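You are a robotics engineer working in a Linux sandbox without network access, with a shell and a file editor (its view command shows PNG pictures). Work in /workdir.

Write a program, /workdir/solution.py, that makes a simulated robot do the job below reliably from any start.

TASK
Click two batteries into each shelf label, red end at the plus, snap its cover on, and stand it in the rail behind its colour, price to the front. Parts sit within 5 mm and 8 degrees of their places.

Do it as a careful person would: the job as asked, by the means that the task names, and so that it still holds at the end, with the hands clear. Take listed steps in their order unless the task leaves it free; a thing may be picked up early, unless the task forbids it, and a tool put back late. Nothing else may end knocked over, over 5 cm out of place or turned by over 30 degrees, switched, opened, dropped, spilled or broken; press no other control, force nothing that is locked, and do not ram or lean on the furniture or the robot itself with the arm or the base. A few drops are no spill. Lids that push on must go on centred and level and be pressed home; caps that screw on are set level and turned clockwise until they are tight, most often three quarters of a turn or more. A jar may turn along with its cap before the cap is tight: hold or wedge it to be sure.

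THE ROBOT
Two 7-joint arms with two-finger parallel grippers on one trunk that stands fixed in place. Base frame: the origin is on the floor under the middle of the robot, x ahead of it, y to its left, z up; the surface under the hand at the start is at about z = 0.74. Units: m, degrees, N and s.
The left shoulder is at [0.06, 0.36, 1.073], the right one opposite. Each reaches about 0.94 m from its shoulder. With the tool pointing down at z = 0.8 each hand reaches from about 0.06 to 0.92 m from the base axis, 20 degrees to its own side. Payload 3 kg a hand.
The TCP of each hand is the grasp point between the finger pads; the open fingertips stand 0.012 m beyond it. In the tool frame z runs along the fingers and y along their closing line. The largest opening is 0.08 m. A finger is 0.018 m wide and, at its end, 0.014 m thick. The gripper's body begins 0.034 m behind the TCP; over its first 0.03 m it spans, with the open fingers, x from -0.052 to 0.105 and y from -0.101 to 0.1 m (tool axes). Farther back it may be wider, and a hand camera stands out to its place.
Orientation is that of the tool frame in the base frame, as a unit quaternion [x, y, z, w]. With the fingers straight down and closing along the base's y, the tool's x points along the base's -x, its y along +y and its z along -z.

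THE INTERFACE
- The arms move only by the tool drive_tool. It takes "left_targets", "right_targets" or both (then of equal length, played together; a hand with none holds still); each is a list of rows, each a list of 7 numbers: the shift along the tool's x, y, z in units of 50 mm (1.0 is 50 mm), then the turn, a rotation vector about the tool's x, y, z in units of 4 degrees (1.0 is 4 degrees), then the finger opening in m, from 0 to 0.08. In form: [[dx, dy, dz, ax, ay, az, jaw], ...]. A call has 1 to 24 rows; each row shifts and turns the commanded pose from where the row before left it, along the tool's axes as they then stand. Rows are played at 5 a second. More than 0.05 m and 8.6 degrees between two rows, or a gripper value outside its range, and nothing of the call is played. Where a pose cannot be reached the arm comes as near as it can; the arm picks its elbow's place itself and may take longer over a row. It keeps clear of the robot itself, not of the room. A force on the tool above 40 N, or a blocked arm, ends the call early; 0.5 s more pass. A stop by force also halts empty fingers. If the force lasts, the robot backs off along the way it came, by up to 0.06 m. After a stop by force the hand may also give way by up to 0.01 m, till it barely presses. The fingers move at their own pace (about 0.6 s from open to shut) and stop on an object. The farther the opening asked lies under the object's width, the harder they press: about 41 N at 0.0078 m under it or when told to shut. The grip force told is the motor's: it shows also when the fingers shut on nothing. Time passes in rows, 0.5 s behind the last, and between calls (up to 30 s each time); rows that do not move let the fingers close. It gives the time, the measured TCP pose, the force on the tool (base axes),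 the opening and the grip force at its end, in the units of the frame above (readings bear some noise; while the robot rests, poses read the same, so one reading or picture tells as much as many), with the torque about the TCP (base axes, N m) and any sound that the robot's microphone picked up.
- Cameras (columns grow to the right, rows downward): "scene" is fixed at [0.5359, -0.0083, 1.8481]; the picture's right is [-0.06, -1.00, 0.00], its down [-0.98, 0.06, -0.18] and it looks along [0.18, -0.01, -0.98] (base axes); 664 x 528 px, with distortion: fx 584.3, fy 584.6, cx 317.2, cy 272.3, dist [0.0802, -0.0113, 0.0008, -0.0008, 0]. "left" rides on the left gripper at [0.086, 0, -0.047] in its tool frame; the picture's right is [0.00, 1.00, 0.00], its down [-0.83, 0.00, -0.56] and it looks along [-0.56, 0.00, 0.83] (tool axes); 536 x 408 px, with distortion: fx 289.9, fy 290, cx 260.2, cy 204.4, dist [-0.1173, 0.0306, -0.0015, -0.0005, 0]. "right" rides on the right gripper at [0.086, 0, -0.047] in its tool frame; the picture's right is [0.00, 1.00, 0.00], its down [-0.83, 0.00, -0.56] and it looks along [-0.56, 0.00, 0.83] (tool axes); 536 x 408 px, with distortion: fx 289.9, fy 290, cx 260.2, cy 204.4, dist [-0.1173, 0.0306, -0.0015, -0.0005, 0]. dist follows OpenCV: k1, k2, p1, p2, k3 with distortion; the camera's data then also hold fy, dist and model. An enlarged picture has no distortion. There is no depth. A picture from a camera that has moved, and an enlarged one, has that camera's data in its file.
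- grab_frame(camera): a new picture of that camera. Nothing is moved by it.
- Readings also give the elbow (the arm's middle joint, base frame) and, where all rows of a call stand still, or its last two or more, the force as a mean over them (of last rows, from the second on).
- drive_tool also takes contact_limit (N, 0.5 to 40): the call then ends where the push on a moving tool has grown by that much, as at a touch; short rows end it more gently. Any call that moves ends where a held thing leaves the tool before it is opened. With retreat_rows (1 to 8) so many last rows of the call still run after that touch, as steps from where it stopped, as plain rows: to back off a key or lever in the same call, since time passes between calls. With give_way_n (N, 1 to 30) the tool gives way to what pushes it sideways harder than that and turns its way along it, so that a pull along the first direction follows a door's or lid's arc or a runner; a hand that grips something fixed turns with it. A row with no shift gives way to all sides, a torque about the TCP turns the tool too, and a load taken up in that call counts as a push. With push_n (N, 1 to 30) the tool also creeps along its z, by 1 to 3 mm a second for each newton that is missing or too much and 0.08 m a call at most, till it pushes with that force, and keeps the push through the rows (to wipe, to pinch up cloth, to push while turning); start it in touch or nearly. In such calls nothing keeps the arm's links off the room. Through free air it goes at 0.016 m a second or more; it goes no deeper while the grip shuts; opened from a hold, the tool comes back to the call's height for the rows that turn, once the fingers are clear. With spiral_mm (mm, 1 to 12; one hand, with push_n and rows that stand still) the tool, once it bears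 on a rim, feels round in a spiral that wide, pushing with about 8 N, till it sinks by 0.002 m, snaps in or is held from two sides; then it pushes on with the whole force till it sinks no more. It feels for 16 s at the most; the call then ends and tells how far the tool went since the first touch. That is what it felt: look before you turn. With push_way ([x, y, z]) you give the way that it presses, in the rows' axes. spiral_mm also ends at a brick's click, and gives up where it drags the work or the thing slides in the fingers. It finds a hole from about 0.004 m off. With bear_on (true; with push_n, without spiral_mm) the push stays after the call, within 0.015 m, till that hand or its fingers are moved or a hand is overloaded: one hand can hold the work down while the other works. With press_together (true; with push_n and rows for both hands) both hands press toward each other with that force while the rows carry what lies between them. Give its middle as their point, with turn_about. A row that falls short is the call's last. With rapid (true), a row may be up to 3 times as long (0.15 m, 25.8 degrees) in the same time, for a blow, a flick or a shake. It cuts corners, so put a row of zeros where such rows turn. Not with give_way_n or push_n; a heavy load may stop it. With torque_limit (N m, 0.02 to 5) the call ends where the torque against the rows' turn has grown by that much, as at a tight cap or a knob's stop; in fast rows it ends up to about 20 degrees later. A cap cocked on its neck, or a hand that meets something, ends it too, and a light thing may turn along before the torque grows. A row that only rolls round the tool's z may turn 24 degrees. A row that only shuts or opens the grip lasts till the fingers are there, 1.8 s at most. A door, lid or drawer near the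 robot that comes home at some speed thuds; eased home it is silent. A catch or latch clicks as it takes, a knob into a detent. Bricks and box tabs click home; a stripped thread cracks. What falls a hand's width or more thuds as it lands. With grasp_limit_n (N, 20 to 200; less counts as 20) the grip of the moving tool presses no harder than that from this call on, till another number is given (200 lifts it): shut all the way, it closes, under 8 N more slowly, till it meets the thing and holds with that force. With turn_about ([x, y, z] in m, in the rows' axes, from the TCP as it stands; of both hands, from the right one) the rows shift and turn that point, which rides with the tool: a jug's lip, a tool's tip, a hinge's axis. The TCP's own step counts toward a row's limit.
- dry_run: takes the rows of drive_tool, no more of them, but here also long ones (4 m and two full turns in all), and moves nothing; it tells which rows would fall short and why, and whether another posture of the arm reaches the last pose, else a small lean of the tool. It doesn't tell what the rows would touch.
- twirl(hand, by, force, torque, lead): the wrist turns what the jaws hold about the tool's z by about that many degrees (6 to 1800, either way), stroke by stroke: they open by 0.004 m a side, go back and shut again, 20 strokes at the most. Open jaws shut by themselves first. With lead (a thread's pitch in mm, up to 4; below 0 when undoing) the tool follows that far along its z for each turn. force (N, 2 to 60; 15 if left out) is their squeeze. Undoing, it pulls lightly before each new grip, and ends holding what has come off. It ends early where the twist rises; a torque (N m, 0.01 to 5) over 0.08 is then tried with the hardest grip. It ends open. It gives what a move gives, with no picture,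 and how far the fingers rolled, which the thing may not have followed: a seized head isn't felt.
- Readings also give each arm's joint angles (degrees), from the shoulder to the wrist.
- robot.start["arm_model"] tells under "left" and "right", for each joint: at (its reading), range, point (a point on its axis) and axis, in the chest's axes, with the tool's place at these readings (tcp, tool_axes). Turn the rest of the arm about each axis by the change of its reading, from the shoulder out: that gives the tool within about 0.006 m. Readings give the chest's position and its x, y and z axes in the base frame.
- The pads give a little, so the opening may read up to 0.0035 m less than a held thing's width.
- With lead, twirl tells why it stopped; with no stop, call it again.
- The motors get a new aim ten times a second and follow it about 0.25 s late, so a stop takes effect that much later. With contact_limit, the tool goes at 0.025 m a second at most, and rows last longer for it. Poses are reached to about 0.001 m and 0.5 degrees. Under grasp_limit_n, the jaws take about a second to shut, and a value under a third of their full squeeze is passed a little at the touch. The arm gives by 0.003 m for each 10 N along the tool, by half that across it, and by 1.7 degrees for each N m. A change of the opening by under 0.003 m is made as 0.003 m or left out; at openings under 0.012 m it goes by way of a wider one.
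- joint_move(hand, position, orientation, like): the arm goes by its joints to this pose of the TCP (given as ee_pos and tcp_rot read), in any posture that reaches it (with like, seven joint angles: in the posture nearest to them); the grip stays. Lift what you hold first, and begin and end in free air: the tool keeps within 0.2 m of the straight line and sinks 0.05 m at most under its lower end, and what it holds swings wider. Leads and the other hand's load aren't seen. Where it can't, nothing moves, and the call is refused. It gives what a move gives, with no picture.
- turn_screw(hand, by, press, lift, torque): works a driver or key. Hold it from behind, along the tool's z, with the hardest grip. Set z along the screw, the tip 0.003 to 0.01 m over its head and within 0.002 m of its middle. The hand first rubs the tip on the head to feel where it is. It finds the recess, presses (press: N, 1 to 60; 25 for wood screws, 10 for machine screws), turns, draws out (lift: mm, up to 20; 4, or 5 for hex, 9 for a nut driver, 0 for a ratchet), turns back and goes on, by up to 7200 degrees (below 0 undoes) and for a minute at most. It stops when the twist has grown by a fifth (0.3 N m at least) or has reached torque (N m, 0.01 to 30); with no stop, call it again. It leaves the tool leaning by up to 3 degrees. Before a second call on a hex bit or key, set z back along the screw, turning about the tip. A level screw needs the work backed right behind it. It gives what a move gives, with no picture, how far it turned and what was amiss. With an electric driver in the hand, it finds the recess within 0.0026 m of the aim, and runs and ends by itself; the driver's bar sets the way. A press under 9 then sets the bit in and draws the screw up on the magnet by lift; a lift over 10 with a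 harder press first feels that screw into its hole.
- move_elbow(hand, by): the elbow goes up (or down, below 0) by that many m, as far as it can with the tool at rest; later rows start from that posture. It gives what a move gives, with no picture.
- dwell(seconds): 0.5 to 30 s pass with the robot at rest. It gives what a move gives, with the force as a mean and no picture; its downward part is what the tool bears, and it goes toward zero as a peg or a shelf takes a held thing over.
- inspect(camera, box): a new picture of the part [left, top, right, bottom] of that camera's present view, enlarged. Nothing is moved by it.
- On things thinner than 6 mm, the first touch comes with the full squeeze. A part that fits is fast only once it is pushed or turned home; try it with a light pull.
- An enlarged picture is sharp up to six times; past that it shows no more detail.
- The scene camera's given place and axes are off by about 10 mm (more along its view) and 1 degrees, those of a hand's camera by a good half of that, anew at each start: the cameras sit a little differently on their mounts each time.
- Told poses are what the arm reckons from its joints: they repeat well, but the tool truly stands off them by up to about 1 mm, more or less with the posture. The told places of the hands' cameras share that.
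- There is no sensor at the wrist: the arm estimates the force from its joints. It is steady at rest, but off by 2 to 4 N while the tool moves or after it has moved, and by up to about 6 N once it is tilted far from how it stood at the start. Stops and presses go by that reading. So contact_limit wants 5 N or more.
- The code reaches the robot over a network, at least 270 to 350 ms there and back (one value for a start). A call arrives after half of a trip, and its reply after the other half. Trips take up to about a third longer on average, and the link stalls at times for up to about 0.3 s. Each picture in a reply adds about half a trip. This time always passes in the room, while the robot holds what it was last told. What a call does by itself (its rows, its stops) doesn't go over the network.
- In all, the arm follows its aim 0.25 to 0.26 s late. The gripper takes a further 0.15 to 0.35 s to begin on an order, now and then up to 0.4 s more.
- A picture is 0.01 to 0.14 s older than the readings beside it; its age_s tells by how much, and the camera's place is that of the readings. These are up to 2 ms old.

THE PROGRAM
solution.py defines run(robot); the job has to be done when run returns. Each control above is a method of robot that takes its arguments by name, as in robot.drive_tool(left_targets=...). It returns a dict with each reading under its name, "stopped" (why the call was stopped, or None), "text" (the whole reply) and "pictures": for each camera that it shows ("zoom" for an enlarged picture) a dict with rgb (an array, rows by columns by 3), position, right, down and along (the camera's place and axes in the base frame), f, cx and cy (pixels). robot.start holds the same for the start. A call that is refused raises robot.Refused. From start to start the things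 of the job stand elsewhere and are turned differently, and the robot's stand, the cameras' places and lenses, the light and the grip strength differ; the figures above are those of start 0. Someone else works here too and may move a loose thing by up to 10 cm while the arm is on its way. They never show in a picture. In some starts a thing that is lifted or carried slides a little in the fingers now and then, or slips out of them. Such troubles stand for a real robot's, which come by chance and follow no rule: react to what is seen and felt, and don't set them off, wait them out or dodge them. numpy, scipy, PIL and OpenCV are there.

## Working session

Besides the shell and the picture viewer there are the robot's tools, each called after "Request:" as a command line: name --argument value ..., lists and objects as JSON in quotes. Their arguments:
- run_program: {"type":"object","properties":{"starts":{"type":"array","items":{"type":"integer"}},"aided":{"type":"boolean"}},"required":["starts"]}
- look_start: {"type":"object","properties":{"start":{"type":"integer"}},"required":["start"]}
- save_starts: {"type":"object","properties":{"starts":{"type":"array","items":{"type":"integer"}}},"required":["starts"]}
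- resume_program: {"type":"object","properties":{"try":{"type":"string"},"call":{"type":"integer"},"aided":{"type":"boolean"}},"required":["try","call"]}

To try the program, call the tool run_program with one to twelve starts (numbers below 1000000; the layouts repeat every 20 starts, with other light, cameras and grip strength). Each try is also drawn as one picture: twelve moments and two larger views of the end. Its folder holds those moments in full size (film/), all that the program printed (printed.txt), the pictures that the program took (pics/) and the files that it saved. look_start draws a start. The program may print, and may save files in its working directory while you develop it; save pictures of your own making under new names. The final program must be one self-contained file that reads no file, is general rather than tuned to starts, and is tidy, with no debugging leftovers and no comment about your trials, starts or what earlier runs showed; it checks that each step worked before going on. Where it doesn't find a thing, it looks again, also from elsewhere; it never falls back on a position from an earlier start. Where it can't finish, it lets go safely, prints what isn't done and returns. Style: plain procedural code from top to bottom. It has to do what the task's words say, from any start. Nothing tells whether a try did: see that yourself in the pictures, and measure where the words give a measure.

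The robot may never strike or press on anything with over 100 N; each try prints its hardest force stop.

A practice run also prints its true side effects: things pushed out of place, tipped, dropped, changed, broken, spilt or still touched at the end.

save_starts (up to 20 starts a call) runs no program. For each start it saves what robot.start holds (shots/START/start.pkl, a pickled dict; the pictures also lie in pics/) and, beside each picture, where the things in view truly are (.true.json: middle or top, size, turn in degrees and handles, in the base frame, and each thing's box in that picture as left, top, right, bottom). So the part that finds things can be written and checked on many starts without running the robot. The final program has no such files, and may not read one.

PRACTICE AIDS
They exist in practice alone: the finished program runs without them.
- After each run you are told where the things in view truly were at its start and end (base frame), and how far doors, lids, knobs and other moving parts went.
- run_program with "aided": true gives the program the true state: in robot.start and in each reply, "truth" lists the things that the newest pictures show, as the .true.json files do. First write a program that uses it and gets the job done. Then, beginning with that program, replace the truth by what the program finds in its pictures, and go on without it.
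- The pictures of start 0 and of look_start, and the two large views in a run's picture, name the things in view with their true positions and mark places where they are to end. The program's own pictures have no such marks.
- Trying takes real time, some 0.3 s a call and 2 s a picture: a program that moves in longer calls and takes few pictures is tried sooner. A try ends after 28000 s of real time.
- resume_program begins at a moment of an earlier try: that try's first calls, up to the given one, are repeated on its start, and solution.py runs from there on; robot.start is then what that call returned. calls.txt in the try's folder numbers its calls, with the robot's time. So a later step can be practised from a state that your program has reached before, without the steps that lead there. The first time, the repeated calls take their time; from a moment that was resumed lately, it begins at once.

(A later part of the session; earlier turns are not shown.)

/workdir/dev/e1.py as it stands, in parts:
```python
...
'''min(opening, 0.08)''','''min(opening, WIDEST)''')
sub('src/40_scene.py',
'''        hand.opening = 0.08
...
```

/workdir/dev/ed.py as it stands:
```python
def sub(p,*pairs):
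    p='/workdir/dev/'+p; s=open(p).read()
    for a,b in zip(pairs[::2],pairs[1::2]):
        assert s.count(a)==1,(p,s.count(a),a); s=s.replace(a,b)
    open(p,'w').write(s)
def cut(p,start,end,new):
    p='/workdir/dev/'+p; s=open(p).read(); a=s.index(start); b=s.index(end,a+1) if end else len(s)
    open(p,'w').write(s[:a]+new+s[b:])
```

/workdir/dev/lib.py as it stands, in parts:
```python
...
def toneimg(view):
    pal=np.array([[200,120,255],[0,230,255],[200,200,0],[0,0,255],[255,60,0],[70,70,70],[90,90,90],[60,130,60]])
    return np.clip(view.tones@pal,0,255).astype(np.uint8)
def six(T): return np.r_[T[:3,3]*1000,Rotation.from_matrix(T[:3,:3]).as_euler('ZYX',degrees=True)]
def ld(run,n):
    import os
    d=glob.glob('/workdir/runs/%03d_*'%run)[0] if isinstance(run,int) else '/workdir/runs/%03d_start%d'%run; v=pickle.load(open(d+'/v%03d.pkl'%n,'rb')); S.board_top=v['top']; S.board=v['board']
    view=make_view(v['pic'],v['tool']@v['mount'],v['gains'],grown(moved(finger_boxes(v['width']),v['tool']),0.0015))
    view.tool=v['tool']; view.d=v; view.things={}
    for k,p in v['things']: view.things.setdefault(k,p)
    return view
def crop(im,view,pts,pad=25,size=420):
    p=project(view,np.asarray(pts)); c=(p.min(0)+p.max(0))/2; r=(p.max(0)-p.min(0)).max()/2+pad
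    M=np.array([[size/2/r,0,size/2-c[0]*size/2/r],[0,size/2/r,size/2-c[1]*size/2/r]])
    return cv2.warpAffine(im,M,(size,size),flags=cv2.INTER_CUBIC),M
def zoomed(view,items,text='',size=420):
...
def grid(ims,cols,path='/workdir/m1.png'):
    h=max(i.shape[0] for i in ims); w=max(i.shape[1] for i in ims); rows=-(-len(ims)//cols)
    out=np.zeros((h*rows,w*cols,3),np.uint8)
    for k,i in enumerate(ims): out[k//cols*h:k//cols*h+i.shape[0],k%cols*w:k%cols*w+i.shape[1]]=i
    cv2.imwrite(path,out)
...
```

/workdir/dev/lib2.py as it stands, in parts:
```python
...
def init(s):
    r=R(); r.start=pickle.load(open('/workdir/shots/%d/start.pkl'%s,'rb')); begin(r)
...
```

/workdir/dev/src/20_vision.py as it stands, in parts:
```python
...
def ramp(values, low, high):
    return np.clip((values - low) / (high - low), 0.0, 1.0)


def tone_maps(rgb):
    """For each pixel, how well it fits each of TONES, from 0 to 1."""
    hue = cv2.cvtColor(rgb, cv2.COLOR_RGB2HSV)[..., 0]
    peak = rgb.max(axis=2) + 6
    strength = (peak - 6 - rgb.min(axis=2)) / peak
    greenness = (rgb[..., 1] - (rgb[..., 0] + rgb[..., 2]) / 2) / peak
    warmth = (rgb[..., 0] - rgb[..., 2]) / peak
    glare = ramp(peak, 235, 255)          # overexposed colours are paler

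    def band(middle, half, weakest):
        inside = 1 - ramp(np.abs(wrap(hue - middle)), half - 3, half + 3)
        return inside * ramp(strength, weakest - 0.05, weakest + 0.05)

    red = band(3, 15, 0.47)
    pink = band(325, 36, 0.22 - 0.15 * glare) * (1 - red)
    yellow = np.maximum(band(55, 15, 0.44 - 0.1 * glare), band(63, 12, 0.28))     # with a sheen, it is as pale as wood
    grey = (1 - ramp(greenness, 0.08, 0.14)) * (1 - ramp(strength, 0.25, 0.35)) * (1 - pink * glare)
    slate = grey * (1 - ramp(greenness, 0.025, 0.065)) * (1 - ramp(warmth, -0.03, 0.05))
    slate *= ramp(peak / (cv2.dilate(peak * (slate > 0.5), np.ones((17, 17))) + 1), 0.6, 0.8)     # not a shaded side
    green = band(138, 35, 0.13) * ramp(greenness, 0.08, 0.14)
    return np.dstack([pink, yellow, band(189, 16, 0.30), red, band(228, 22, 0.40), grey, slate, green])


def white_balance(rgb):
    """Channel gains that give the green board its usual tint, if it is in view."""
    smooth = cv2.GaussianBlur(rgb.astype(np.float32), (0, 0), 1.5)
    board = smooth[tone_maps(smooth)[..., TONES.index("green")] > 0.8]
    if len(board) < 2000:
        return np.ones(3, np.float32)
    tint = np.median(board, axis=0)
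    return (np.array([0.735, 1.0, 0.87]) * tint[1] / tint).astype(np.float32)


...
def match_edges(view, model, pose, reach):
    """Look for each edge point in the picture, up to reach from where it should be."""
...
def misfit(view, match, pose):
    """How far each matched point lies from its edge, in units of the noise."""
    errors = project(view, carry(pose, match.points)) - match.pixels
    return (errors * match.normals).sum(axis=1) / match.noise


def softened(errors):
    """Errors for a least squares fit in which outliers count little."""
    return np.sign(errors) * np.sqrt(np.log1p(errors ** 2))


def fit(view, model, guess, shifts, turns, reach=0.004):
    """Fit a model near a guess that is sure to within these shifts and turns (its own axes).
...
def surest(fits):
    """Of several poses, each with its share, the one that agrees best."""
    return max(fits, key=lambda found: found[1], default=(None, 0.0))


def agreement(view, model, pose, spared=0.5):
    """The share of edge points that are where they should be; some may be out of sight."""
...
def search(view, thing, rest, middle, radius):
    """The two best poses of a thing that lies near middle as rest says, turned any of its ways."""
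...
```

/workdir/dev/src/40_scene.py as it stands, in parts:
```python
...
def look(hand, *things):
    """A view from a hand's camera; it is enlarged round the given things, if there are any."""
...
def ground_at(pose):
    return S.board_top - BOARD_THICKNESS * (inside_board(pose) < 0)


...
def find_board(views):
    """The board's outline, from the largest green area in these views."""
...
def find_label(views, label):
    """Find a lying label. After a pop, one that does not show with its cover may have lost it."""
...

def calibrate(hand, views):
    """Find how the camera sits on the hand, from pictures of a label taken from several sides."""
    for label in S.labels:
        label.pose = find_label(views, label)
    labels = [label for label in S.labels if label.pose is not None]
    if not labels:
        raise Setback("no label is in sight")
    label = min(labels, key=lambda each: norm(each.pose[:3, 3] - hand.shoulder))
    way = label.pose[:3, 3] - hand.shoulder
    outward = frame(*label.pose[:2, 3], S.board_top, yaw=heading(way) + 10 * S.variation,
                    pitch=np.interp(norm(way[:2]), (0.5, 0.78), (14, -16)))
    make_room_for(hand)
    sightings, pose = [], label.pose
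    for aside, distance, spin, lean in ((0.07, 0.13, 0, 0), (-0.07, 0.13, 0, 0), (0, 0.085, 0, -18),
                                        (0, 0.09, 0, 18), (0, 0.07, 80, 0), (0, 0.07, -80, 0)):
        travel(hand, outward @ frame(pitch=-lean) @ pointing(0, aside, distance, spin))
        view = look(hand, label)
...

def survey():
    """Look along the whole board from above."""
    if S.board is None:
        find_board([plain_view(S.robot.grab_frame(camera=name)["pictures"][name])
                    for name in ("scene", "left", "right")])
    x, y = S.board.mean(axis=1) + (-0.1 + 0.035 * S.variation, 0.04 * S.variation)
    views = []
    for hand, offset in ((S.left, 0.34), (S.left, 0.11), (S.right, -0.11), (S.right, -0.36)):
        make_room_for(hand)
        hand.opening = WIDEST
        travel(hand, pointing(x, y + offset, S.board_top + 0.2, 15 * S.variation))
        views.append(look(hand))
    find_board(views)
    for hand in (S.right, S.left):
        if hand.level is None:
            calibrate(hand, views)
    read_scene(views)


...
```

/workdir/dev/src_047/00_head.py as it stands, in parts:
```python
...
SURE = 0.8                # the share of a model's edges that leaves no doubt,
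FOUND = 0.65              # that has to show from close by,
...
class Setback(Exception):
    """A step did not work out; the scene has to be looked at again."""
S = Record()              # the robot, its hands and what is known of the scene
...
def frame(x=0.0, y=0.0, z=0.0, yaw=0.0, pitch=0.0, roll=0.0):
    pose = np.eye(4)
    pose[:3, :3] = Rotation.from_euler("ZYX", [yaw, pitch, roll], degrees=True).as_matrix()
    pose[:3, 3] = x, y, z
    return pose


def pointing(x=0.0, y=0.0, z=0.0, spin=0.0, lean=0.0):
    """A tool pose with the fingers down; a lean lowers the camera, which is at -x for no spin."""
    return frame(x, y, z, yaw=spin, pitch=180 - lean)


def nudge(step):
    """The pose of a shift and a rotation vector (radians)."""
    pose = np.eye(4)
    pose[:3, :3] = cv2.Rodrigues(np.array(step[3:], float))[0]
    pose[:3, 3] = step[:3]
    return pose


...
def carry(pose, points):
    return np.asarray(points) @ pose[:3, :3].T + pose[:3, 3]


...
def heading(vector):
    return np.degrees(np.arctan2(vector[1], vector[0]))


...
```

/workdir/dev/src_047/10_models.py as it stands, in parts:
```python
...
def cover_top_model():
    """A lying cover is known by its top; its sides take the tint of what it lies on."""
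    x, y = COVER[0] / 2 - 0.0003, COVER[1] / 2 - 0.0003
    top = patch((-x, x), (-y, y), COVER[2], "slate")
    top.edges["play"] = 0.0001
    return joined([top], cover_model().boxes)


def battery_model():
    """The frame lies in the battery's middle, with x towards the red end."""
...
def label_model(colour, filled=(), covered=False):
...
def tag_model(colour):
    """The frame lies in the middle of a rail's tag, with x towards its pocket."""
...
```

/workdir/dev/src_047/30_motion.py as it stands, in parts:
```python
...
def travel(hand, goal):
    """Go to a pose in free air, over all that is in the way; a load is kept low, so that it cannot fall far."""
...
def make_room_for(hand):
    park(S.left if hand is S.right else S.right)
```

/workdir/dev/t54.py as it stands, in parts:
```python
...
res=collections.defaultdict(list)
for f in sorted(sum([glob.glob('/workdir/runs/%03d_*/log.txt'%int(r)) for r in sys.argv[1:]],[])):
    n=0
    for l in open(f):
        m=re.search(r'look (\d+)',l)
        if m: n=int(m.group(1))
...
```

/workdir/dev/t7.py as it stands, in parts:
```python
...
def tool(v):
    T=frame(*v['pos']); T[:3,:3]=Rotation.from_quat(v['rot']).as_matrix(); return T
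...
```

View /workdir/m1.png

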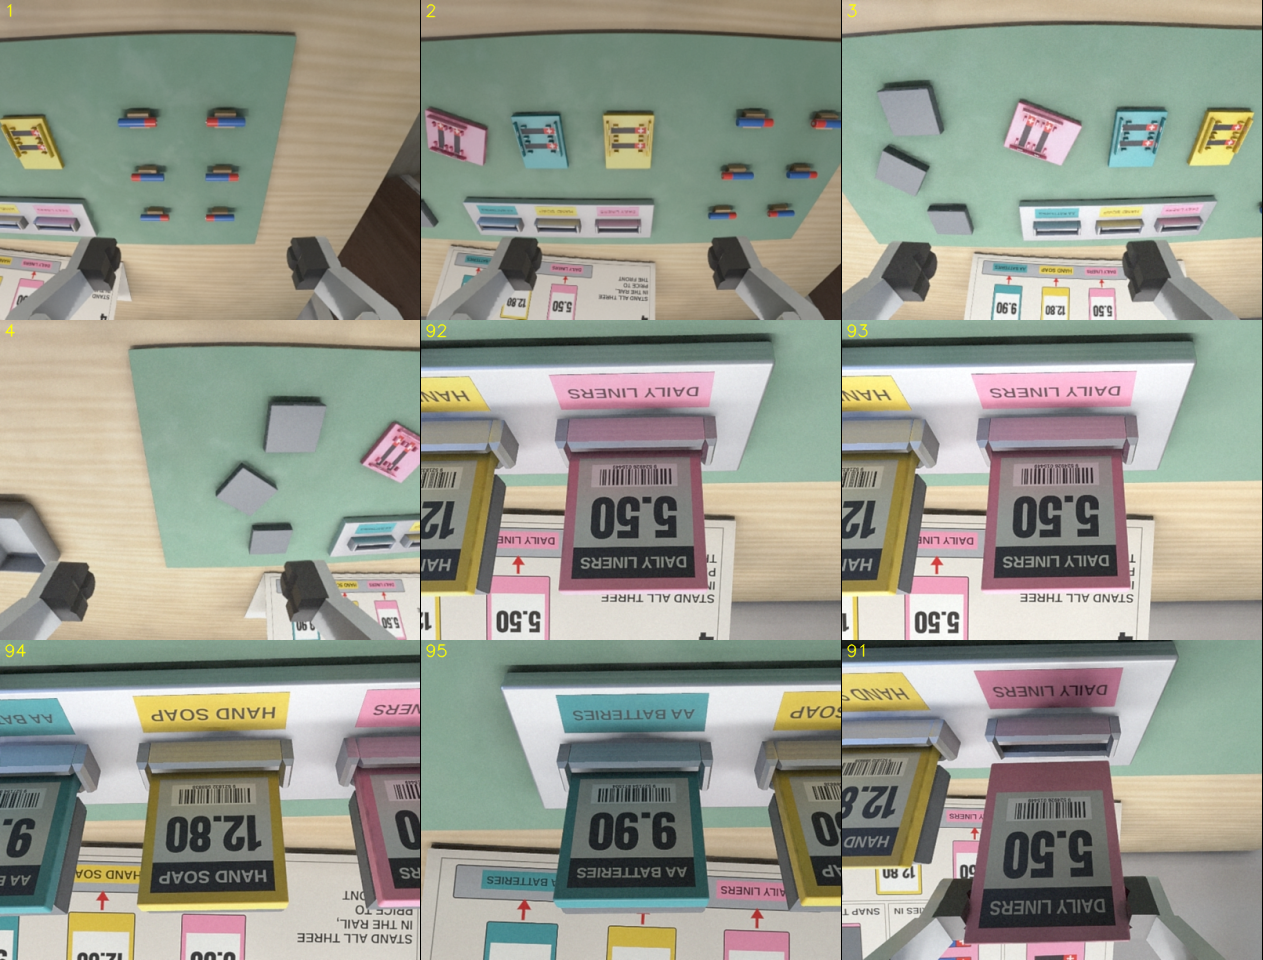

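```bash
cd /workdir/dev; cat > /tmp/e.py <<'EOF'
from ed import *
sub('src/20_vision.py','''    glare = ramp(peak, 235, 255)          # overexposed colours are paler''','''    glare = ramp(peak, 180, 250)          # brightly lit colours are paler''',
'''    yellow = np.maximum(band(55, 15, 0.44 - 0.1 * glare), band(63, 12, 0.28))     # with a sheen, it is as pale as wood''',
'''    yellow = np.maximum(band(55, 15, 0.44 - 0.1 * glare), band(63, 12, 0.28))     # it can be as pale as wood''')
cut('src/40_scene.py','def calibrate(','def survey(','''def reconcile(sightings, mount, pose, steps):
    """The steps for a camera's mount and a label's pose with which all sightings of the label agree."""
    def errors(trial):
        off = [trial[:9] / (0.02, 0.02, 0.02, 0.05, 0.05, 0.05, 0.05, 0.05, 0.02)]
        for view, match in sightings:
            view.camera = view.tool @ mount @ nudge(trial[:6])
            off.append(softened(misfit(view, match, pose @ nudge(trial[6:]))[match.found]))
        return np.concatenate(off)

    steps = least_squares(errors, steps, x_scale=0.001).x
    errors(steps)                         # leaves the views with the best mount
    return steps


def calibrate(hand, views):
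    """Find how the camera sits on the hand, from pictures of a label taken from several sides."""
    for label in S.labels:
        label.pose = find_label(views, label)
    labels = sorted((label for label in S.labels if label.pose is not None),
                    key=lambda each: norm(each.pose[:3, 3] - hand.shoulder))
    if not labels:
        raise Setback("no label is in sight")
    label = labels[:2][-1 if S.variation < 0 else 0]
    way = label.pose[:3, 3] - hand.shoulder
    outward = frame(*label.pose[:2, 3], S.board_top, yaw=heading(way) + 10 * S.variation,
                    pitch=np.interp(norm(way[:2]), (0.5, 0.78), (14, -16)))
    make_room_for(hand)
    sightings, steps = [], np.zeros(12)
    for aside, distance, spin, lean in ((0.07, 0.13, 0, 0), (-0.07, 0.13, 0, 0), (0, 0.085, 0, -18),
                                        (0, 0.09, 0, 18), (0, 0.07, 80, 0), (0, 0.07, -80, 0)):
        travel(hand, outward @ frame(pitch=-lean) @ pointing(0, aside, distance, spin))
        view = look(hand, label)
        view.camera, pose = view.camera @ nudge(steps[:6]), label.pose @ nudge(steps[6:])
        pose, share = surest(fit(view, label.model, guess, (0.01,) * 3, (2, 2, 8), 0.008)
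                             for guess in [pose] + search(view, label, frame(), pose[:3, 3], 0.03))
        if share < FOUND:
            raise Setback(f"the {label.name} is not where it was")
        sightings.append((view, match_edges(view, label.model, pose, 0.001)))
        steps = reconcile(sightings, hand.mount, label.pose, steps)
    label.pose = label.pose @ nudge(steps[6:])
    if min(agreement(view, label.model, label.pose) for view, _ in sightings) < 0.45:
        raise Setback(f"the {label.name} has moved between two pictures")
    hand.mount = hand.mount @ nudge(steps[:6])
    hand.level = S.board_top + label.pose[2, 3] - ground_at(label.pose)
    S.board_top = np.mean([each.level for each in S.hands if each.level])
    for view in views:
        view.camera = view.tool @ view.hand.mount


''')
EOF
PYTHONPATH=. python3 /tmp/e.py; cat > t57.py <<'EOF'
# replay of calibrations, optionally with an extra mount error
exec(open('lib2.py').read())
import os
from multiprocessing import Pool
def one(a):
    run,extra=a
    init(run[1]%20); views=[]
    for n in (1,2,3,4):
        v=ld(run,n); v.hand=getattr(S,v.d['hand']); v.hand.mount=v.d['mount']; views.append(v)
    ref=None
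    if os.path.exists('/workdir/runs/%03d_start%d/v020.pkl'%run):
        for n in range(11,20):
            v=ld(run,n)
            if v.d['hand']=='right': ref=v.d['mount']
        ref=ref if ref is not None else [ld(run,n).d['mount'] for n in range(20,32) if ld(run,n).d['hand']=='right'][0]
    if extra is not None: S.right.mount=ref@nudge(extra)
    ld(run,4); S.board_top=0.748
    for v in views: v.camera=v.tool@v.hand.mount
    find_board(views); S.variation=0
    it=iter(range(5,11)); shares=[]
    def lk(hand,*a):
        top,b=S.board_top,S.board; v=ld(run,next(it)); S.board_top,S.board=top,b; v.camera=v.tool@hand.mount; v.hand=hand
        if v.d['hand']!='right': raise Setback('no more')
        return v
    globals().update(look=lk,travel=lambda *a:None,make_room_for=lambda *a:None)
    t=time.time()
    try: calibrate(S.right,views)
    except Setback as e: return run,None if extra is None else (np.r_[extra[:3]*1000,np.degrees(extra[3:])]).round(1),'FAIL',e,next(it,None)
    return run,None if extra is None else (np.r_[extra[:3]*1000,np.degrees(extra[3:])]).round(1),'%.0fs'%(time.time()-t),six(inv(ref)@S.right.mount).round(2),round(S.right.level*1000,1)
rng=np.random.default_rng(0)
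runs=[(48,s) for s in (177,160,162,172,175,179,168,171,161,163,164,165)]
jobs=[(r,None) for r in runs]+[(r,np.r_[rng.choice([-1,1],3)*(0.010,0.010,0.028),rng.choice([-1,1],3)*0.02]) for r in runs[1:]*2]
with Pool(2) as p:
    for r in p.imap(one,jobs): print(*r,flush=True)
EOF
nproc; timeout 570 python3 t57.py
```

```text
2
(48, 177) None FAIL no more None
(48, 160) None 10s [ 0.    0.01 -0.   -0.   -0.    0.  ] 748.4
(48, 162) None FAIL the pink label is not where it was 6
(48, 172) None 22s [ 0. -0. -0.  0. -0. -0.] 747.1
(48, 175) None 5s [ 0.  0. -0. -0. -0. -0.] 747.8
(48, 179) None 8s [-0.01  0.   -0.    0.    0.    0.  ] 748.0
(48, 168) None 7s [-0.01 -0.01  0.   -0.    0.   -0.01] 748.0
(48, 171) None FAIL the pink label is not where it was 8
(48, 161) None 9s [-0.  0. -0.  0.  0.  0.] 747.7
(48, 163) None 6s [ 0.01  0.   -0.    0.   -0.    0.  ] 748.2
(48, 164) None 6s [ 0.   -0.01  0.   -0.   -0.   -0.  ] 748.3
(48, 165) None 11s [-0.01  0.   -0.    0.    0.    0.  ] 748.4
(48, 160) [10.  10.  28.  -1.1 -1.1 -1.1] 26s [ 0.    0.01  0.   -0.   -0.    0.  ] 748.4
(48, 162) [-10.  -10.  -28.    1.1   1.1   1.1] FAIL the pink label is not where it was 6
(48, 172) [10.  10.  28.   1.1  1.1  1.1] 26s [ 0.01  0.   -0.01  0.   -0.    0.  ] 747.1
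(48, 175) [ 10.   10.  -28.    1.1   1.1  -1.1] 5s [ 0.  0. -0. -0. -0.  0.] 747.8
(48, 179) [-10.   10.   28.   -1.1   1.1   1.1] 8s [-0.01 -0.    0.01 -0.    0.   -0.  ] 748.0
(48, 168) [ 10.  -10.  -28.    1.1  -1.1   1.1] FAIL the pink label is not where it was 10
(48, 171) [-10.  -10.  -28.   -1.1  -1.1  -1.1] 20s [-0. -0.  0.  0.  0. -0.] 746.8
(48, 161) [-10.  -10.  -28.    1.1   1.1   1.1] 8s [ 0. -0. -0. -0. -0. -0.] 747.7
(48, 163) [-10.   10.   28.   -1.1  -1.1   1.1] 8s [-0.    0.01  0.    0.    0.    0.  ] 748.2
(48, 164) [ 10.   10.  -28.    1.1   1.1   1.1] 6s [-0.   -0.01  0.   -0.    0.   -0.  ] 748.3
(48, 165) [10.  10.  28.  -1.1  1.1 -1.1] 41s [-0.01 -0.    0.   -0.    0.01 -0.  ] 748.4
(48, 160) [10.  10.  28.   1.1 -1.1 -1.1] 27s [ 0.    0.01  0.    0.   -0.    0.  ] 748.4
(48, 162) [-10.  -10.   28.    1.1  -1.1   1.1] FAIL the pink label is not where it was 6
(48, 172) [ 10.  -10.   28.    1.1  -1.1  -1.1] 27s [-0. -0.  0. -0.  0.  0.] 747.1
(48, 175) [10.  10.  28.  -1.1  1.1 -1.1] 8s [ 0.01  0.   -0.    0.   -0.    0.  ] 747.8
(48, 179) [-10.   10.  -28.   -1.1   1.1   1.1] 9s [-0.01 -0.    0.   -0.    0.   -0.  ] 748.0
(48, 168) [-10.  -10.  -28.    1.1  -1.1   1.1] 6s [-0.09 -0.04  0.04 -0.    0.04 -0.01] 748.0
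(48, 171) [-10.  -10.   28.    1.1  -1.1  -1.1] FAIL the pink label is not where it was 6
(48, 161) [ 10.  -10.   28.   -1.1   1.1  -1.1] 10s [ 0.01 -0.   -0.    0.   -0.    0.  ] 747.7
(48, 163) [10.  10.  28.  -1.1  1.1 -1.1] 7s [-0.01  0.    0.01  0.    0.    0.  ] 748.2
(48, 164) [ 10.  -10.   28.   -1.1   1.1  -1.1] FAIL the pink label is not where it was 6
(48, 165) [10.  10.  28.  -1.1  1.1  1.1] 13s [-0.01  0.    0.    0.    0.   -0.  ] 748.4
```

```bash
cd /workdir/dev; python3 - <<'EOF'
s=open('t57.py').read()
s=s[:s.index('rng=')]+'''
_f=fit
def fit(*a,**k):
    r=_f(*a,**k)
    if len(a)>5 and a[5]==0.008: print('   fit',six(a[2]).round(1),'->',six(r[0]).round(1),round(r[1],2))
    return r
_r=reconcile
def reconcile(*a):
    r=_r(*a); print('  steps',np.r_[r[:3]*1000,np.degrees(r[3:6]),r[6:9]*1000,np.degrees(r[9:])].round(1)); return r
_fl=find_label
def find_label(v,l):
    r=_fl(v,l); print(l.name,None if r is None else six(r).round(1)); return r
for j in [((48,162),None),((48,171),None),((48,164),np.r_[0.01,-0.01,0.028,-0.02,0.02,-0.02]),((48,168),np.r_[0.01,-0.01,-0.028,0.02,-0.02,0.02]),((48,177),None)]: print(*one(j))
'''
open('t58.py','w').write(s)
EOF
python3 t58.py
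```

```text
pink label [ 672.7 -167.2  748.    66.7   -0.    -0. ]
yellow label [688.   61.1 748.   -0.3   0.    0. ]
teal label [684.4 -53.3 748.    1.   -0.   -0. ]
   fit [ 672.7 -167.2  748.    66.7   -0.    -0. ] -> [ 672.7 -167.2  748.    66.7   -0.    -0. ] 0.0
(48, 162) None FAIL the pink label is not where it was 6
pink label [ 588.5 -364.9  748.     0.3   -0.    -0. ]
yellow label [ 589.9 -167.   748.    77.8    0.     0. ]
teal label [ 600.  -245.9  748.    -3.8    0.     0. ]
   fit [ 588.5 -364.9  748.     0.3   -0.    -0. ] -> [ 588.9 -364.8  749.8    0.4   -0.5   -0.3] 0.97
   fit [ 588.5 -364.9  748.     0.     0.     0. ] -> [ 588.9 -364.9  749.7    0.4   -0.6   -0.2] 0.98
   fit [ 573.5 -364.9  748.  -180.     0.     0. ] -> [ 572.9 -365.   749.7 -179.6    0.2   -0. ] 0.51
  steps [-0.  -1.3  0.5  0.1  0.   0.  -0.6  0.2  0.7 -0.2 -0.5  0.1]
   fit [ 587.8 -364.8  748.7    0.4   -0.5   -0.2] -> [ 586.8 -363.6  748.1    0.3    0.    -0.1] 1.0
   fit [ 586.3 -363.3  748.     0.     0.     0. ] -> [ 586.8 -363.6  748.1    0.3    0.    -0.1] 1.0
   fit [ 571.3 -363.3  748.  -180.     0.     0. ] -> [ 570.6 -363.8  748.7 -179.6   -0.6    0. ] 0.53
  steps [ -0.9 -28.1  38.9   1.2   0.2   0.6 -14.8   1.2 -45.6  -0.1   1.5  -0.4]
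   fit [ 573.7 -363.9  702.4   -0.1    1.5   -0.1] -> [ 577.8 -363.9  708.3   -0.1    1.9    0. ] 0.31
(48, 171) None FAIL the pink label is not where it was 8
pink label [ 540.4 -263.8  748.    -0.3   -0.    -0. ]
yellow label [541.3 -16.7 748.  130.5   0.    0. ]
teal label [ 540.1 -129.1  748.   179.    -0.    -0. ]
   fit [ 540.4 -263.8  748.    -0.3   -0.    -0. ] -> [ 536.3 -261.   747.2    1.2   -0.5   -0.1] 0.11
   fit [ 511.9 -244.3  748.     6.     0.     0. ] -> [ 512.4 -243.1  740.2    1.3   -0.     0.2] 0.37
   fit [ 528.4 -250.3  748.    90.     0.     0. ] -> [ 526.6 -248.6  757.2   91.3   -0.4   -1.3] 0.3
(48, 164) [ 10.  -10.   28.   -1.1   1.1  -1.1] FAIL the pink label is not where it was 6
pink label [ 460.8 -177.3  760.1 -178.1   -1.3    1.8]
yellow label [ 505.2   32.7  748.  -109.1   -0.     0. ]
teal label [ 487.4 -110.3  748.     0.1   -0.    -0. ]
   fit [ 460.8 -177.3  760.1 -178.1   -1.3    1.8] -> [ 461.7 -177.9  769.6 -178.1   -0.4    1.1] 0.55
   fit [ 472.8 -187.8  748.  -180.     0.     0. ] -> [ 462.2 -185.6  769.  -177.8    0.1    0.4] 0.98
   fit [ 448.8 -189.3  748.  -180.     0.     0. ] -> [ 450.3 -190.   745.6 -177.8    0.2    0.1] 0.38
  steps [ 1.1 -2.1  3.8  0.1  0.1  0.   0.4  7.3  4.1 -1.8  1.2  0.4]
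   fit [ 460.8 -184.5  764.5 -177.7   -0.     0. ] -> [ 463.6 -182.9  764.6 -177.9   -0.8    0.3] 1.0
   fit [ 466.8 -178.5  748.  -180.     0.     0. ] -> [ 463.6 -182.9  764.5 -177.9   -0.8    0.3] 1.0
   fit [ 481.8 -178.5  748.     0.     0.     0. ] -> [ 479.6 -182.2  764.     2.1    0.7   -0.1] 0.5
  steps [ 0.6 -1.8  4.2  0.   0.7 -1.1 -1.1  5.4  4.3 -1.6  0.7  1.5]
   fit [ 462.3 -182.5  764.5 -176.6   -0.6    0.2] -> [ 468.6 -179.3  770.8 -176.6   -0.8    0.6] 1.0
   fit [ 472.8 -184.   748.  -174.     0.     0. ] -> [ 468.6 -179.3  770.8 -176.6   -0.7    0.5] 1.0
   fit [ 450.3 -185.5  748.  -174.     0.     0. ] -> [ 448.4 -183.7  756.5 -176.7   -0.7    0.3] 0.32
  steps [  4.6  15.1  32.6   1.2   1.1  -1.1 -20.9  -7.3 -16.8  -1.6  -0.6   1.5]
   fit [ 481.1 -169.8  742.7 -176.6   -1.9    0.2] -> [ 483.6 -169.   743.3 -176.6   -1.7    0.5] 0.99
   fit [ 479.6 -169.8  748.  -174.     0.     0. ] -> [ 483.6 -169.   743.2 -176.6   -1.7    0.5] 0.99
   fit [ 476.6 -169.8  748.     0.     0.     0. ] -> [ 483.6 -169.   743.2    3.4    1.6   -0.5] 0.51
  steps [ 40.6   9.7  27.   -0.7   1.   -1.1  -8.  -40.7 -11.1  -2.1   1.3   1.5]
   fit [ 467.2 -136.7  747.5 -176.5    0.    -0.3] -> [ 467.2 -136.7  747.5 -176.5    0.    -0.3] 0.0
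(48, 168) [ 10.  -10.  -28.    1.1  -1.1   1.1] FAIL the pink label is not where it was 10
pink label [ 534.5 -357.6  748.     0.2    0.     0. ]
yellow label [ 542.4 -103.6  748.   -44.9    0.    -0. ]
teal label [ 551.9 -254.7  748.   -86.1   -0.    -0. ]
   fit [ 534.5 -357.6  748.     0.2    0.     0. ] -> [ 546.3 -361.9  722.     0.4   -0.6   -0.4] 0.97
   fit [ 542.  -353.1  748.     6.     0.     0. ] -> [ 546.3 -361.9  722.     0.4   -0.6   -0.5] 0.96
   fit [ 545.  -356.1  748.  -180.     0.     0. ] -> [ 545.2 -357.2  744.1 -179.5   -0.1   -0.5] 0.37
  steps [  0.8   3.5 -12.4  -0.1  -0.3  -0.1  11.2  -4.9 -12.7  -0.8  -0.8   0.1]
   fit [ 545.7 -362.4  735.3    0.4   -0.8   -0.8] -> [ 544.3 -361.4  733.9    0.5   -0.3   -0.6] 0.99
   fit [ 541.2 -365.4  748.     0.     0.     0. ] -> [ 544.3 -361.4  733.9    0.5   -0.3   -0.5] 0.99
   fit [ 526.2 -365.4  748.  -180.     0.     0. ] -> [ 528.3 -361.6  734.  -179.5    0.2    0.4] 0.52
  steps [ -0.5 -27.9 -27.2   2.3   0.3   0.7 -33.   -2.9 -11.5   0.    2.3  -0.2]
   fit [ 501.5 -360.6  736.5   -0.     2.3    0. ] -> [ 501.2 -360.6  746.6   -0.1    2.5   -0.4] 1.0
   fit [ 501.5 -360.6  748.     0.     0.     0. ] -> [ 501.2 -360.6  746.6   -0.1    2.4   -0.4] 1.0
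   fit [ 486.5 -360.6  748.  -180.     0.     0. ] -> [ 485.5 -360.6  747.2 -179.9   -0.9    0.5] 0.59
  steps [  0.8   1.4 -24.5   1.1   0.2   0.6  -0.2  -2.1  -2.9  -0.3   1.2  -0.3]
   fit [ 534.3 -359.7  745.1   -0.1    1.2   -0.3] -> [ 535.7 -359.1  744.7   -0.1    1.1   -0.1] 0.99
   fit [ 534.3 -359.7  748.     0.     0.     0. ] -> [ 535.7 -359.1  744.7   -0.1    1.    -0.1] 0.99
   fit [ 517.8 -359.7  748.  -180.     0.     0. ] -> [ 519.7 -359.   744.9  179.9   -1.     0.2] 0.58
  steps [ -1.9  -0.1 -26.5   0.2   0.3   0.7   0.8  -4.1  -0.9   0.1   0.3  -0.2]
   fit [ 535.3 -361.7  747.1   -0.     0.3    0.1] -> [ 537.  -360.6  746.7    0.1    0.3    0. ] 0.99
   fit [ 536.8 -361.7  748.     0.     0.     0. ] -> [ 537.  -360.6  746.7    0.1    0.2    0. ] 0.99
   fit [ 521.8 -361.7  748.  -180.     0.     0. ] -> [ 521.1 -360.5  746.5 -179.9    0.    -0.1] 0.53
  steps [ -0.3   0.1 -26.5   0.2   0.3   0.7   1.1  -2.5  -0.8   0.1   0.2  -0.2]
(48, 177) None FAIL no more None
```

```bash
cd /workdir/dev; cat > /tmp/e.py <<'EOF'
from ed import *
old=open('src_047/40_scene.py').read()
cut('src/40_scene.py','def reconcile(','def survey(',old[old.index('def calibrate('):old.index('def survey(')])
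sub('src/40_scene.py','''def calibrate(''','''def apparent_pose(view, label, last):
    """Where a label seems to be for a camera whose place is not yet known; it may seem too high or too low."""
    best = None, 0.0
    for height in (last[2, 3] - S.board_top, 0.0, -0.02, 0.02):
        guesses = [last] + search(view, label, frame(z=height), last[:3, 3], 0.04)
        best = surest([best] + [fit(view, label.model, guess, (0.01,) * 3, (2, 2, 8), 0.008) for guess in guesses])
        if best[1] > SURE:
            break
    if best[1] < FOUND:
        raise Setback(f"the {label.name} is not where it was")
    return best[0]


def calibrate(''','''    labels = [label for label in S.labels if label.pose is not None]
    if not labels:
        raise Setback("no label is in sight")
    label = min(labels, key=lambda each: norm(each.pose[:3, 3] - hand.shoulder))
''','''    labels = sorted((label for label in S.labels if label.pose is not None),
                    key=lambda each: norm(each.pose[:3, 3] - hand.shoulder))
    if not labels:
        raise Setback("no label is in sight")
    label = labels[:2][-1 if S.variation < 0 else 0]
''','''        pose, share = surest(fit(view, label.model, guess, (0.01,) * 3, (2, 2, 8), 0.008)
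                             for guess in [pose] + search(view, label, frame(), pose[:3, 3], 0.03))
        if share < FOUND:
            raise Setback(f"the {label.name} is not where it was")
''','''        pose = apparent_pose(view, label, pose)
''')
EOF
PYTHONPATH=. python3 /tmp/e.py; sed -i 's/(177,160,162,172/(177,160,172/' t57.py;  timeout 570 python3 t57.py
```

```text
(48, 177) None FAIL no more None
(48, 160) None 13s [ 0.    0.01 -0.   -0.    0.    0.  ] 748.4
(48, 172) None 24s [-0.  0. -0.  0.  0.  0.] 747.1
(48, 175) None 7s [ 0.  0. -0. -0. -0.  0.] 747.8
(48, 179) None 8s [-0.  0.  0.  0.  0.  0.] 748.0
(48, 168) None 7s [-0.07 -0.04  0.03 -0.    0.03 -0.02] 748.0
(48, 171) None 34s [-0. -0.  0.  0.  0. -0.] 746.8
(48, 161) None 12s [ 0. -0.  0.  0. -0.  0.] 747.7
(48, 163) None 6s [ 0.01  0.   -0.    0.   -0.    0.  ] 748.2
(48, 164) None 8s [ 0. -0. -0. -0. -0. -0.] 748.3
(48, 165) None 12s [-0.01  0.   -0.    0.    0.    0.  ] 748.4
(48, 160) [10.  10.  28.  -1.1 -1.1 -1.1] 30s [ 0.  0.  0. -0. -0.  0.] 748.4
(48, 172) [-10.  -10.  -28.    1.1   1.1   1.1] 9s [-0.  0. -0.  0.  0.  0.] 747.1
(48, 175) [10.  10.  28.   1.1  1.1  1.1] 8s [ 0.  0. -0.  0. -0.  0.] 747.8
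(48, 179) [ 10.   10.  -28.    1.1   1.1  -1.1] 8s [ 0.04  0.   -0.05 -0.   -0.01  0.  ] 748.0
(48, 168) [-10.   10.   28.   -1.1   1.1   1.1] 9s [-0.05 -0.02  0.03  0.    0.02 -0.01] 748.0
(48, 171) [ 10.  -10.  -28.    1.1  -1.1   1.1] 12s [-0. -0.  0.  0.  0. -0.] 746.8
(48, 161) [-10.  -10.  -28.   -1.1  -1.1  -1.1] 8s [ 0.   -0.01  0.   -0.   -0.   -0.  ] 747.7
(48, 163) [-10.  -10.  -28.    1.1   1.1   1.1] 8s [-0.01 -0.    0.01 -0.    0.   -0.  ] 748.2
(48, 164) [-10.   10.   28.   -1.1  -1.1   1.1] FAIL the pink label is not where it was None
(48, 165) [ 10.   10.  -28.    1.1   1.1   1.1] 14s [-0.01  0.    0.    0.    0.   -0.  ] 748.4
(48, 160) [10.  10.  28.  -1.1  1.1 -1.1] 35s [0.   0.01 0.   0.   0.   0.  ] 748.4
(48, 172) [10.  10.  28.   1.1 -1.1 -1.1] 33s [-0.01  0.    0.    0.    0.    0.  ] 747.1
(48, 175) [-10.  -10.   28.    1.1  -1.1   1.1] 11s [ 0.01  0.   -0.    0.   -0.    0.  ] 747.8
(48, 179) [ 10.  -10.   28.    1.1  -1.1  -1.1] 13s [-0.01 -0.    0.    0.    0.   -0.  ] 748.0
(48, 168) [10.  10.  28.  -1.1  1.1 -1.1] 12s [ 0.01  0.   -0.    0.   -0.01  0.  ] 748.0
(48, 171) [-10.   10.  -28.   -1.1   1.1   1.1] 39s [-0. -0.  0. -0.  0. -0.] 746.8
(48, 161) [-10.  -10.  -28.    1.1  -1.1   1.1] 12s [-0.  0.  0.  0.  0.  0.] 747.7
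(48, 163) [-10.  -10.   28.    1.1  -1.1  -1.1] 10s [ 0.  0. -0.  0. -0.  0.] 748.2
(48, 164) [ 10.  -10.   28.   -1.1   1.1  -1.1] 11s [ 0.02  0.02 -0.    0.01 -0.01  0.01] 748.3
(48, 165) [10.  10.  28.  -1.1  1.1 -1.1] 47s [-0.01 -0.    0.   -0.    0.01 -0.  ] 748.4
```

```bash
cd /workdir/dev; sed -i 's/frame(z=height), last\[:3, 3\], 0.04)/frame(z=height), last[:3, 3], 0.06)/' src/40_scene.py; cat > t59.py <<'EOF'
# agreement at the logged poses, old against new tone maps
exec(open('lib2.py').read())
import os
from multiprocessing import Pool
old={**globals()}; s=open('src_047/20_vision.py').read(); exec(s[s.index('def tone_maps'):s.index('def white_bal')],old)
def one(d):
    run=int(os.path.basename(d)[:3]),int(d.split('start')[1]); out=[]; n=0
    for l in open(d+'/log.txt'):
        m=re.search(r'look (\d+)',l)
        if m: n=int(m.group(1))
        m=re.search(r'(sight|stands) (.*?) ?\[(.*?)\]',l)
        if not m: continue
        x=[float(a) for a in m.group(3).split()]; pose=frame(*np.array(x[:3])/1000,*x[3:]); name=m.group(2)
        if m.group(1)=='stands' or not name: continue
        v=ld(run,n); col=name.split()[0]
        if 'tag' in name: ms=[tag_model(col)]
        elif 'label' in name: ms=[label_model(col,f,c) for f,c in (([],False),([0],False),([0,1],False),([0,1],True))]
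        else: ms=[battery_model() if name=='battery' else cover_top_model()]
        mm=max(ms,key=lambda m:agreement(v,m,pose)); a=agreement(v,mm,pose); v.tones=old['tone_maps'](v.rgb); b=agreement(v,mm,pose)
        if abs(a-b)>0.03: out.append('%d %s %.2f->%.2f'%(n,name,b,a))
    return run,out
with Pool(2) as p:
    for r in p.imap(one,sorted(glob.glob('/workdir/runs/04[028]_*'))): print(*r,flush=True)
EOF
timeout 570 python3 t59.py
```

```text
(40, 40) ['17 yellow label 0.91->0.99']
(40, 42) ['34 yellow label 0.84->0.90']
(40, 48) []
(40, 51) []
(42, 81) []
(42, 83) ['30 yellow label 0.80->0.68', '47 yellow label 0.84->0.76', '64 yellow label 0.86->0.70']
(42, 84) []
(42, 85) ['31 yellow label 0.95->0.91']
(42, 87) ['24 yellow label 0.96->0.99']
(42, 89) []
(42, 90) []
(42, 93) []
(42, 96) []
(42, 98) []multiprocessing.pool.RemoteTraceback: 
"""
Traceback (most recent call last):
  File "/workdir/dev/t59.py", line 13, in one
    x=[float(a) for a in m.group(3).split()]; pose=frame(*np.array(x[:3])/1000,*x[3:]); name=m.group(2)
       ~~~~~^^^
ValueError: could not convert string to float: '0.99,'
"""

The above exception was the direct cause of the following exception:

Traceback (most recent call last):
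  File "/workdir/dev/t59.py", line 23, in <module>
    for r in p.imap(one,sorted(glob.glob('/workdir/runs/04[028]_*'))): print(*r,flush=True)
             ~~~~~~^^^^^^^^^^^^^^^^^^^^^^^^^^^^^^^^^^^^^^^^^^^^^^^^^^
ValueError: could not convert string to float: '0.99,'
```

```bash
cd /workdir/dev; sed -i "s/        if not m: continue/        if not m or 'SETBACK' in l: continue/; s/04\[028\]_/048_/" t59.py; cat > t55.py <<'EOF'
exec(open('lib2.py').read())
old={**globals()}; s=open('src_047/20_vision.py').read(); exec(s[s.index('def tone_maps'):s.index('def white_bal')],old)
ims=[]
for run,n,name in (((42,83),30,'yellow label'),((42,83),64,'yellow label'),((42,85),31,'yellow label')):
    v=ld(run,n); nx=ld(run,n+1); pose=nx.things[name]; col=name.split()[0]
    ms=[label_model(col,f,c) for f,c in (([],False),([0],False),([0,1],False),([0,1],True))]
    m=max(ms,key=lambda m:agreement(v,m,pose))
    for k in (0,1):
        s=agreement(v,m,pose)
        ims.append(zoomed(v,[(m,pose)],'%s %d %.2f'%(run,n,s),340)); ims.append(crop(toneimg(v),v,carry(pose,m.edges['point']),12,340)[0])
        v.tones=old['tone_maps'](v.rgb)
grid(ims,4)
EOF
python3 t55.py; timeout 500 python3 t59.py
```

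```text
(48, 160) ['17 yellow label 0.95->0.99']
(48, 161) ['46 yellow label 0.96->1.00']
(48, 162) ['29 yellow label 0.69->0.95', '92 pink tag 0.62->0.99', '93 pink tag 0.92->0.98']
(48, 163) []
(48, 164) []
(48, 165) ['24 yellow label 0.95->0.98', '34 yellow label 0.91->0.99']
(48, 168) []
(48, 171) []
(48, 172) []
(48, 175) []
(48, 177) []
(48, 179) []
```

View /workdir/m1.png

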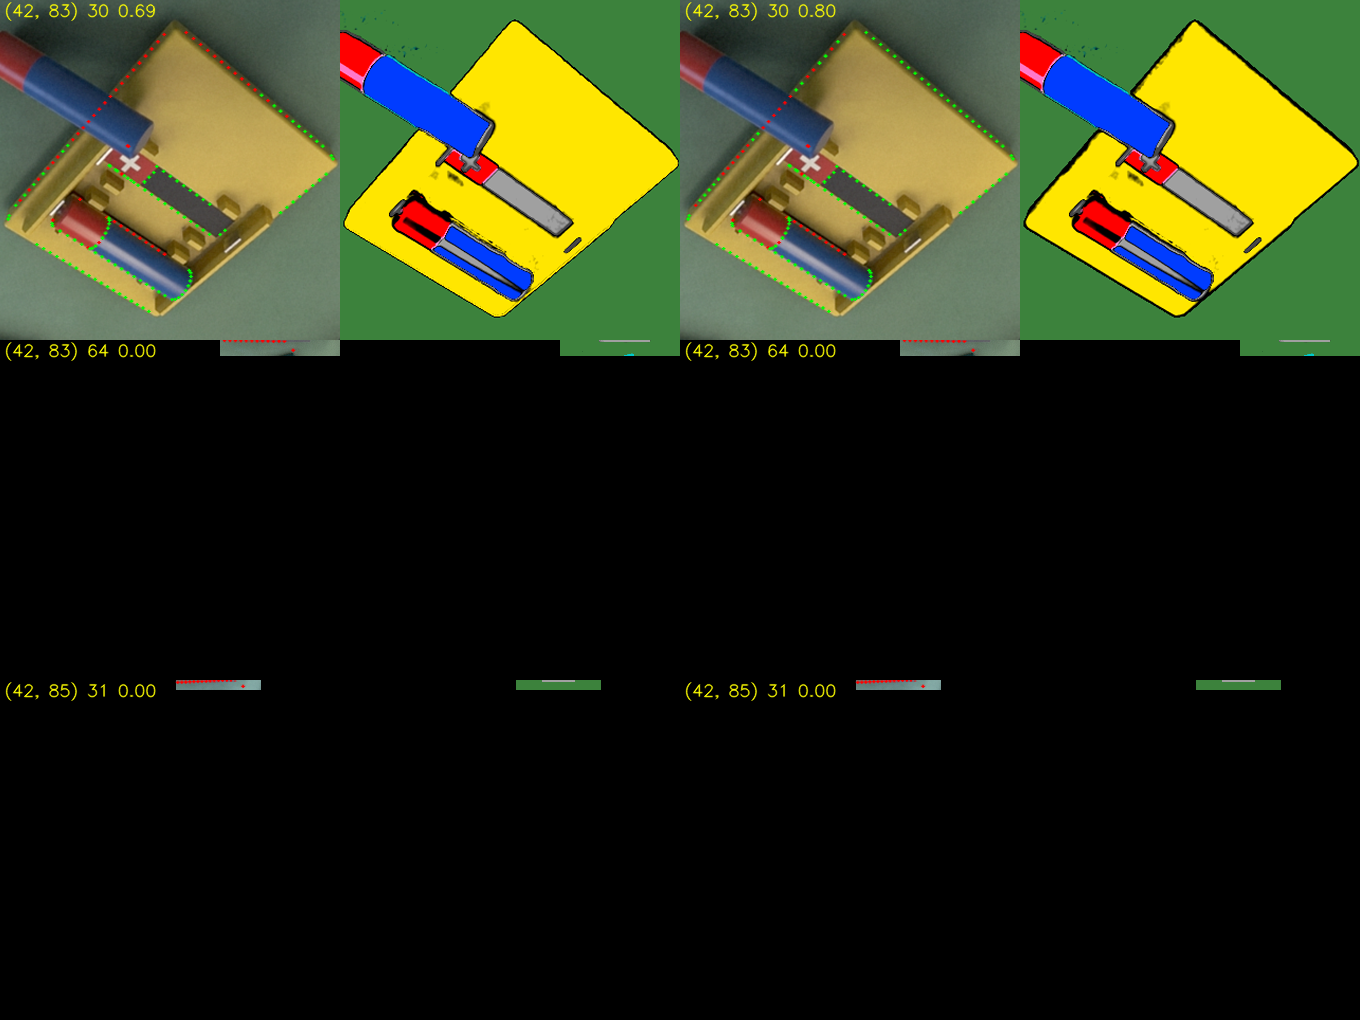

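```bash
cd /workdir/dev; cat > /tmp/e.py <<'EOF'
from ed import *
sub('src/20_vision.py','''    yellow = np.maximum(band(55, 15, 0.44 - 0.1 * glare), band(63, 12, 0.28))     # it can be as pale as wood''',
'''    yellow = np.maximum(band(55, 15, 0.44 - 0.1 * glare),
                        band(63, 12, 0.28) * ramp(peak, 100, 140))      # under a sheen it is as pale as wood''')
EOF
PYTHONPATH=. python3 /tmp/e.py; sed -i "s/048_\*/04[28]_*/" t59.py; timeout 570 python3 t59.py
```

```text
(42, 81) []
(42, 83) []
(42, 84) []
(42, 85) []
(42, 87) []
(42, 89) []
(42, 90) []
(42, 93) []
(42, 96) []
(42, 98) []
(42, 99) []
(48, 160) []
(48, 161) []
(48, 162) ['29 yellow label 0.69->0.94', '92 pink tag 0.62->0.99', '93 pink tag 0.92->0.98']
(48, 163) []
(48, 164) []
(48, 165) []
(48, 168) []
(48, 171) []
(48, 172) []
(48, 175) []
(48, 177) []
(48, 179) []
```

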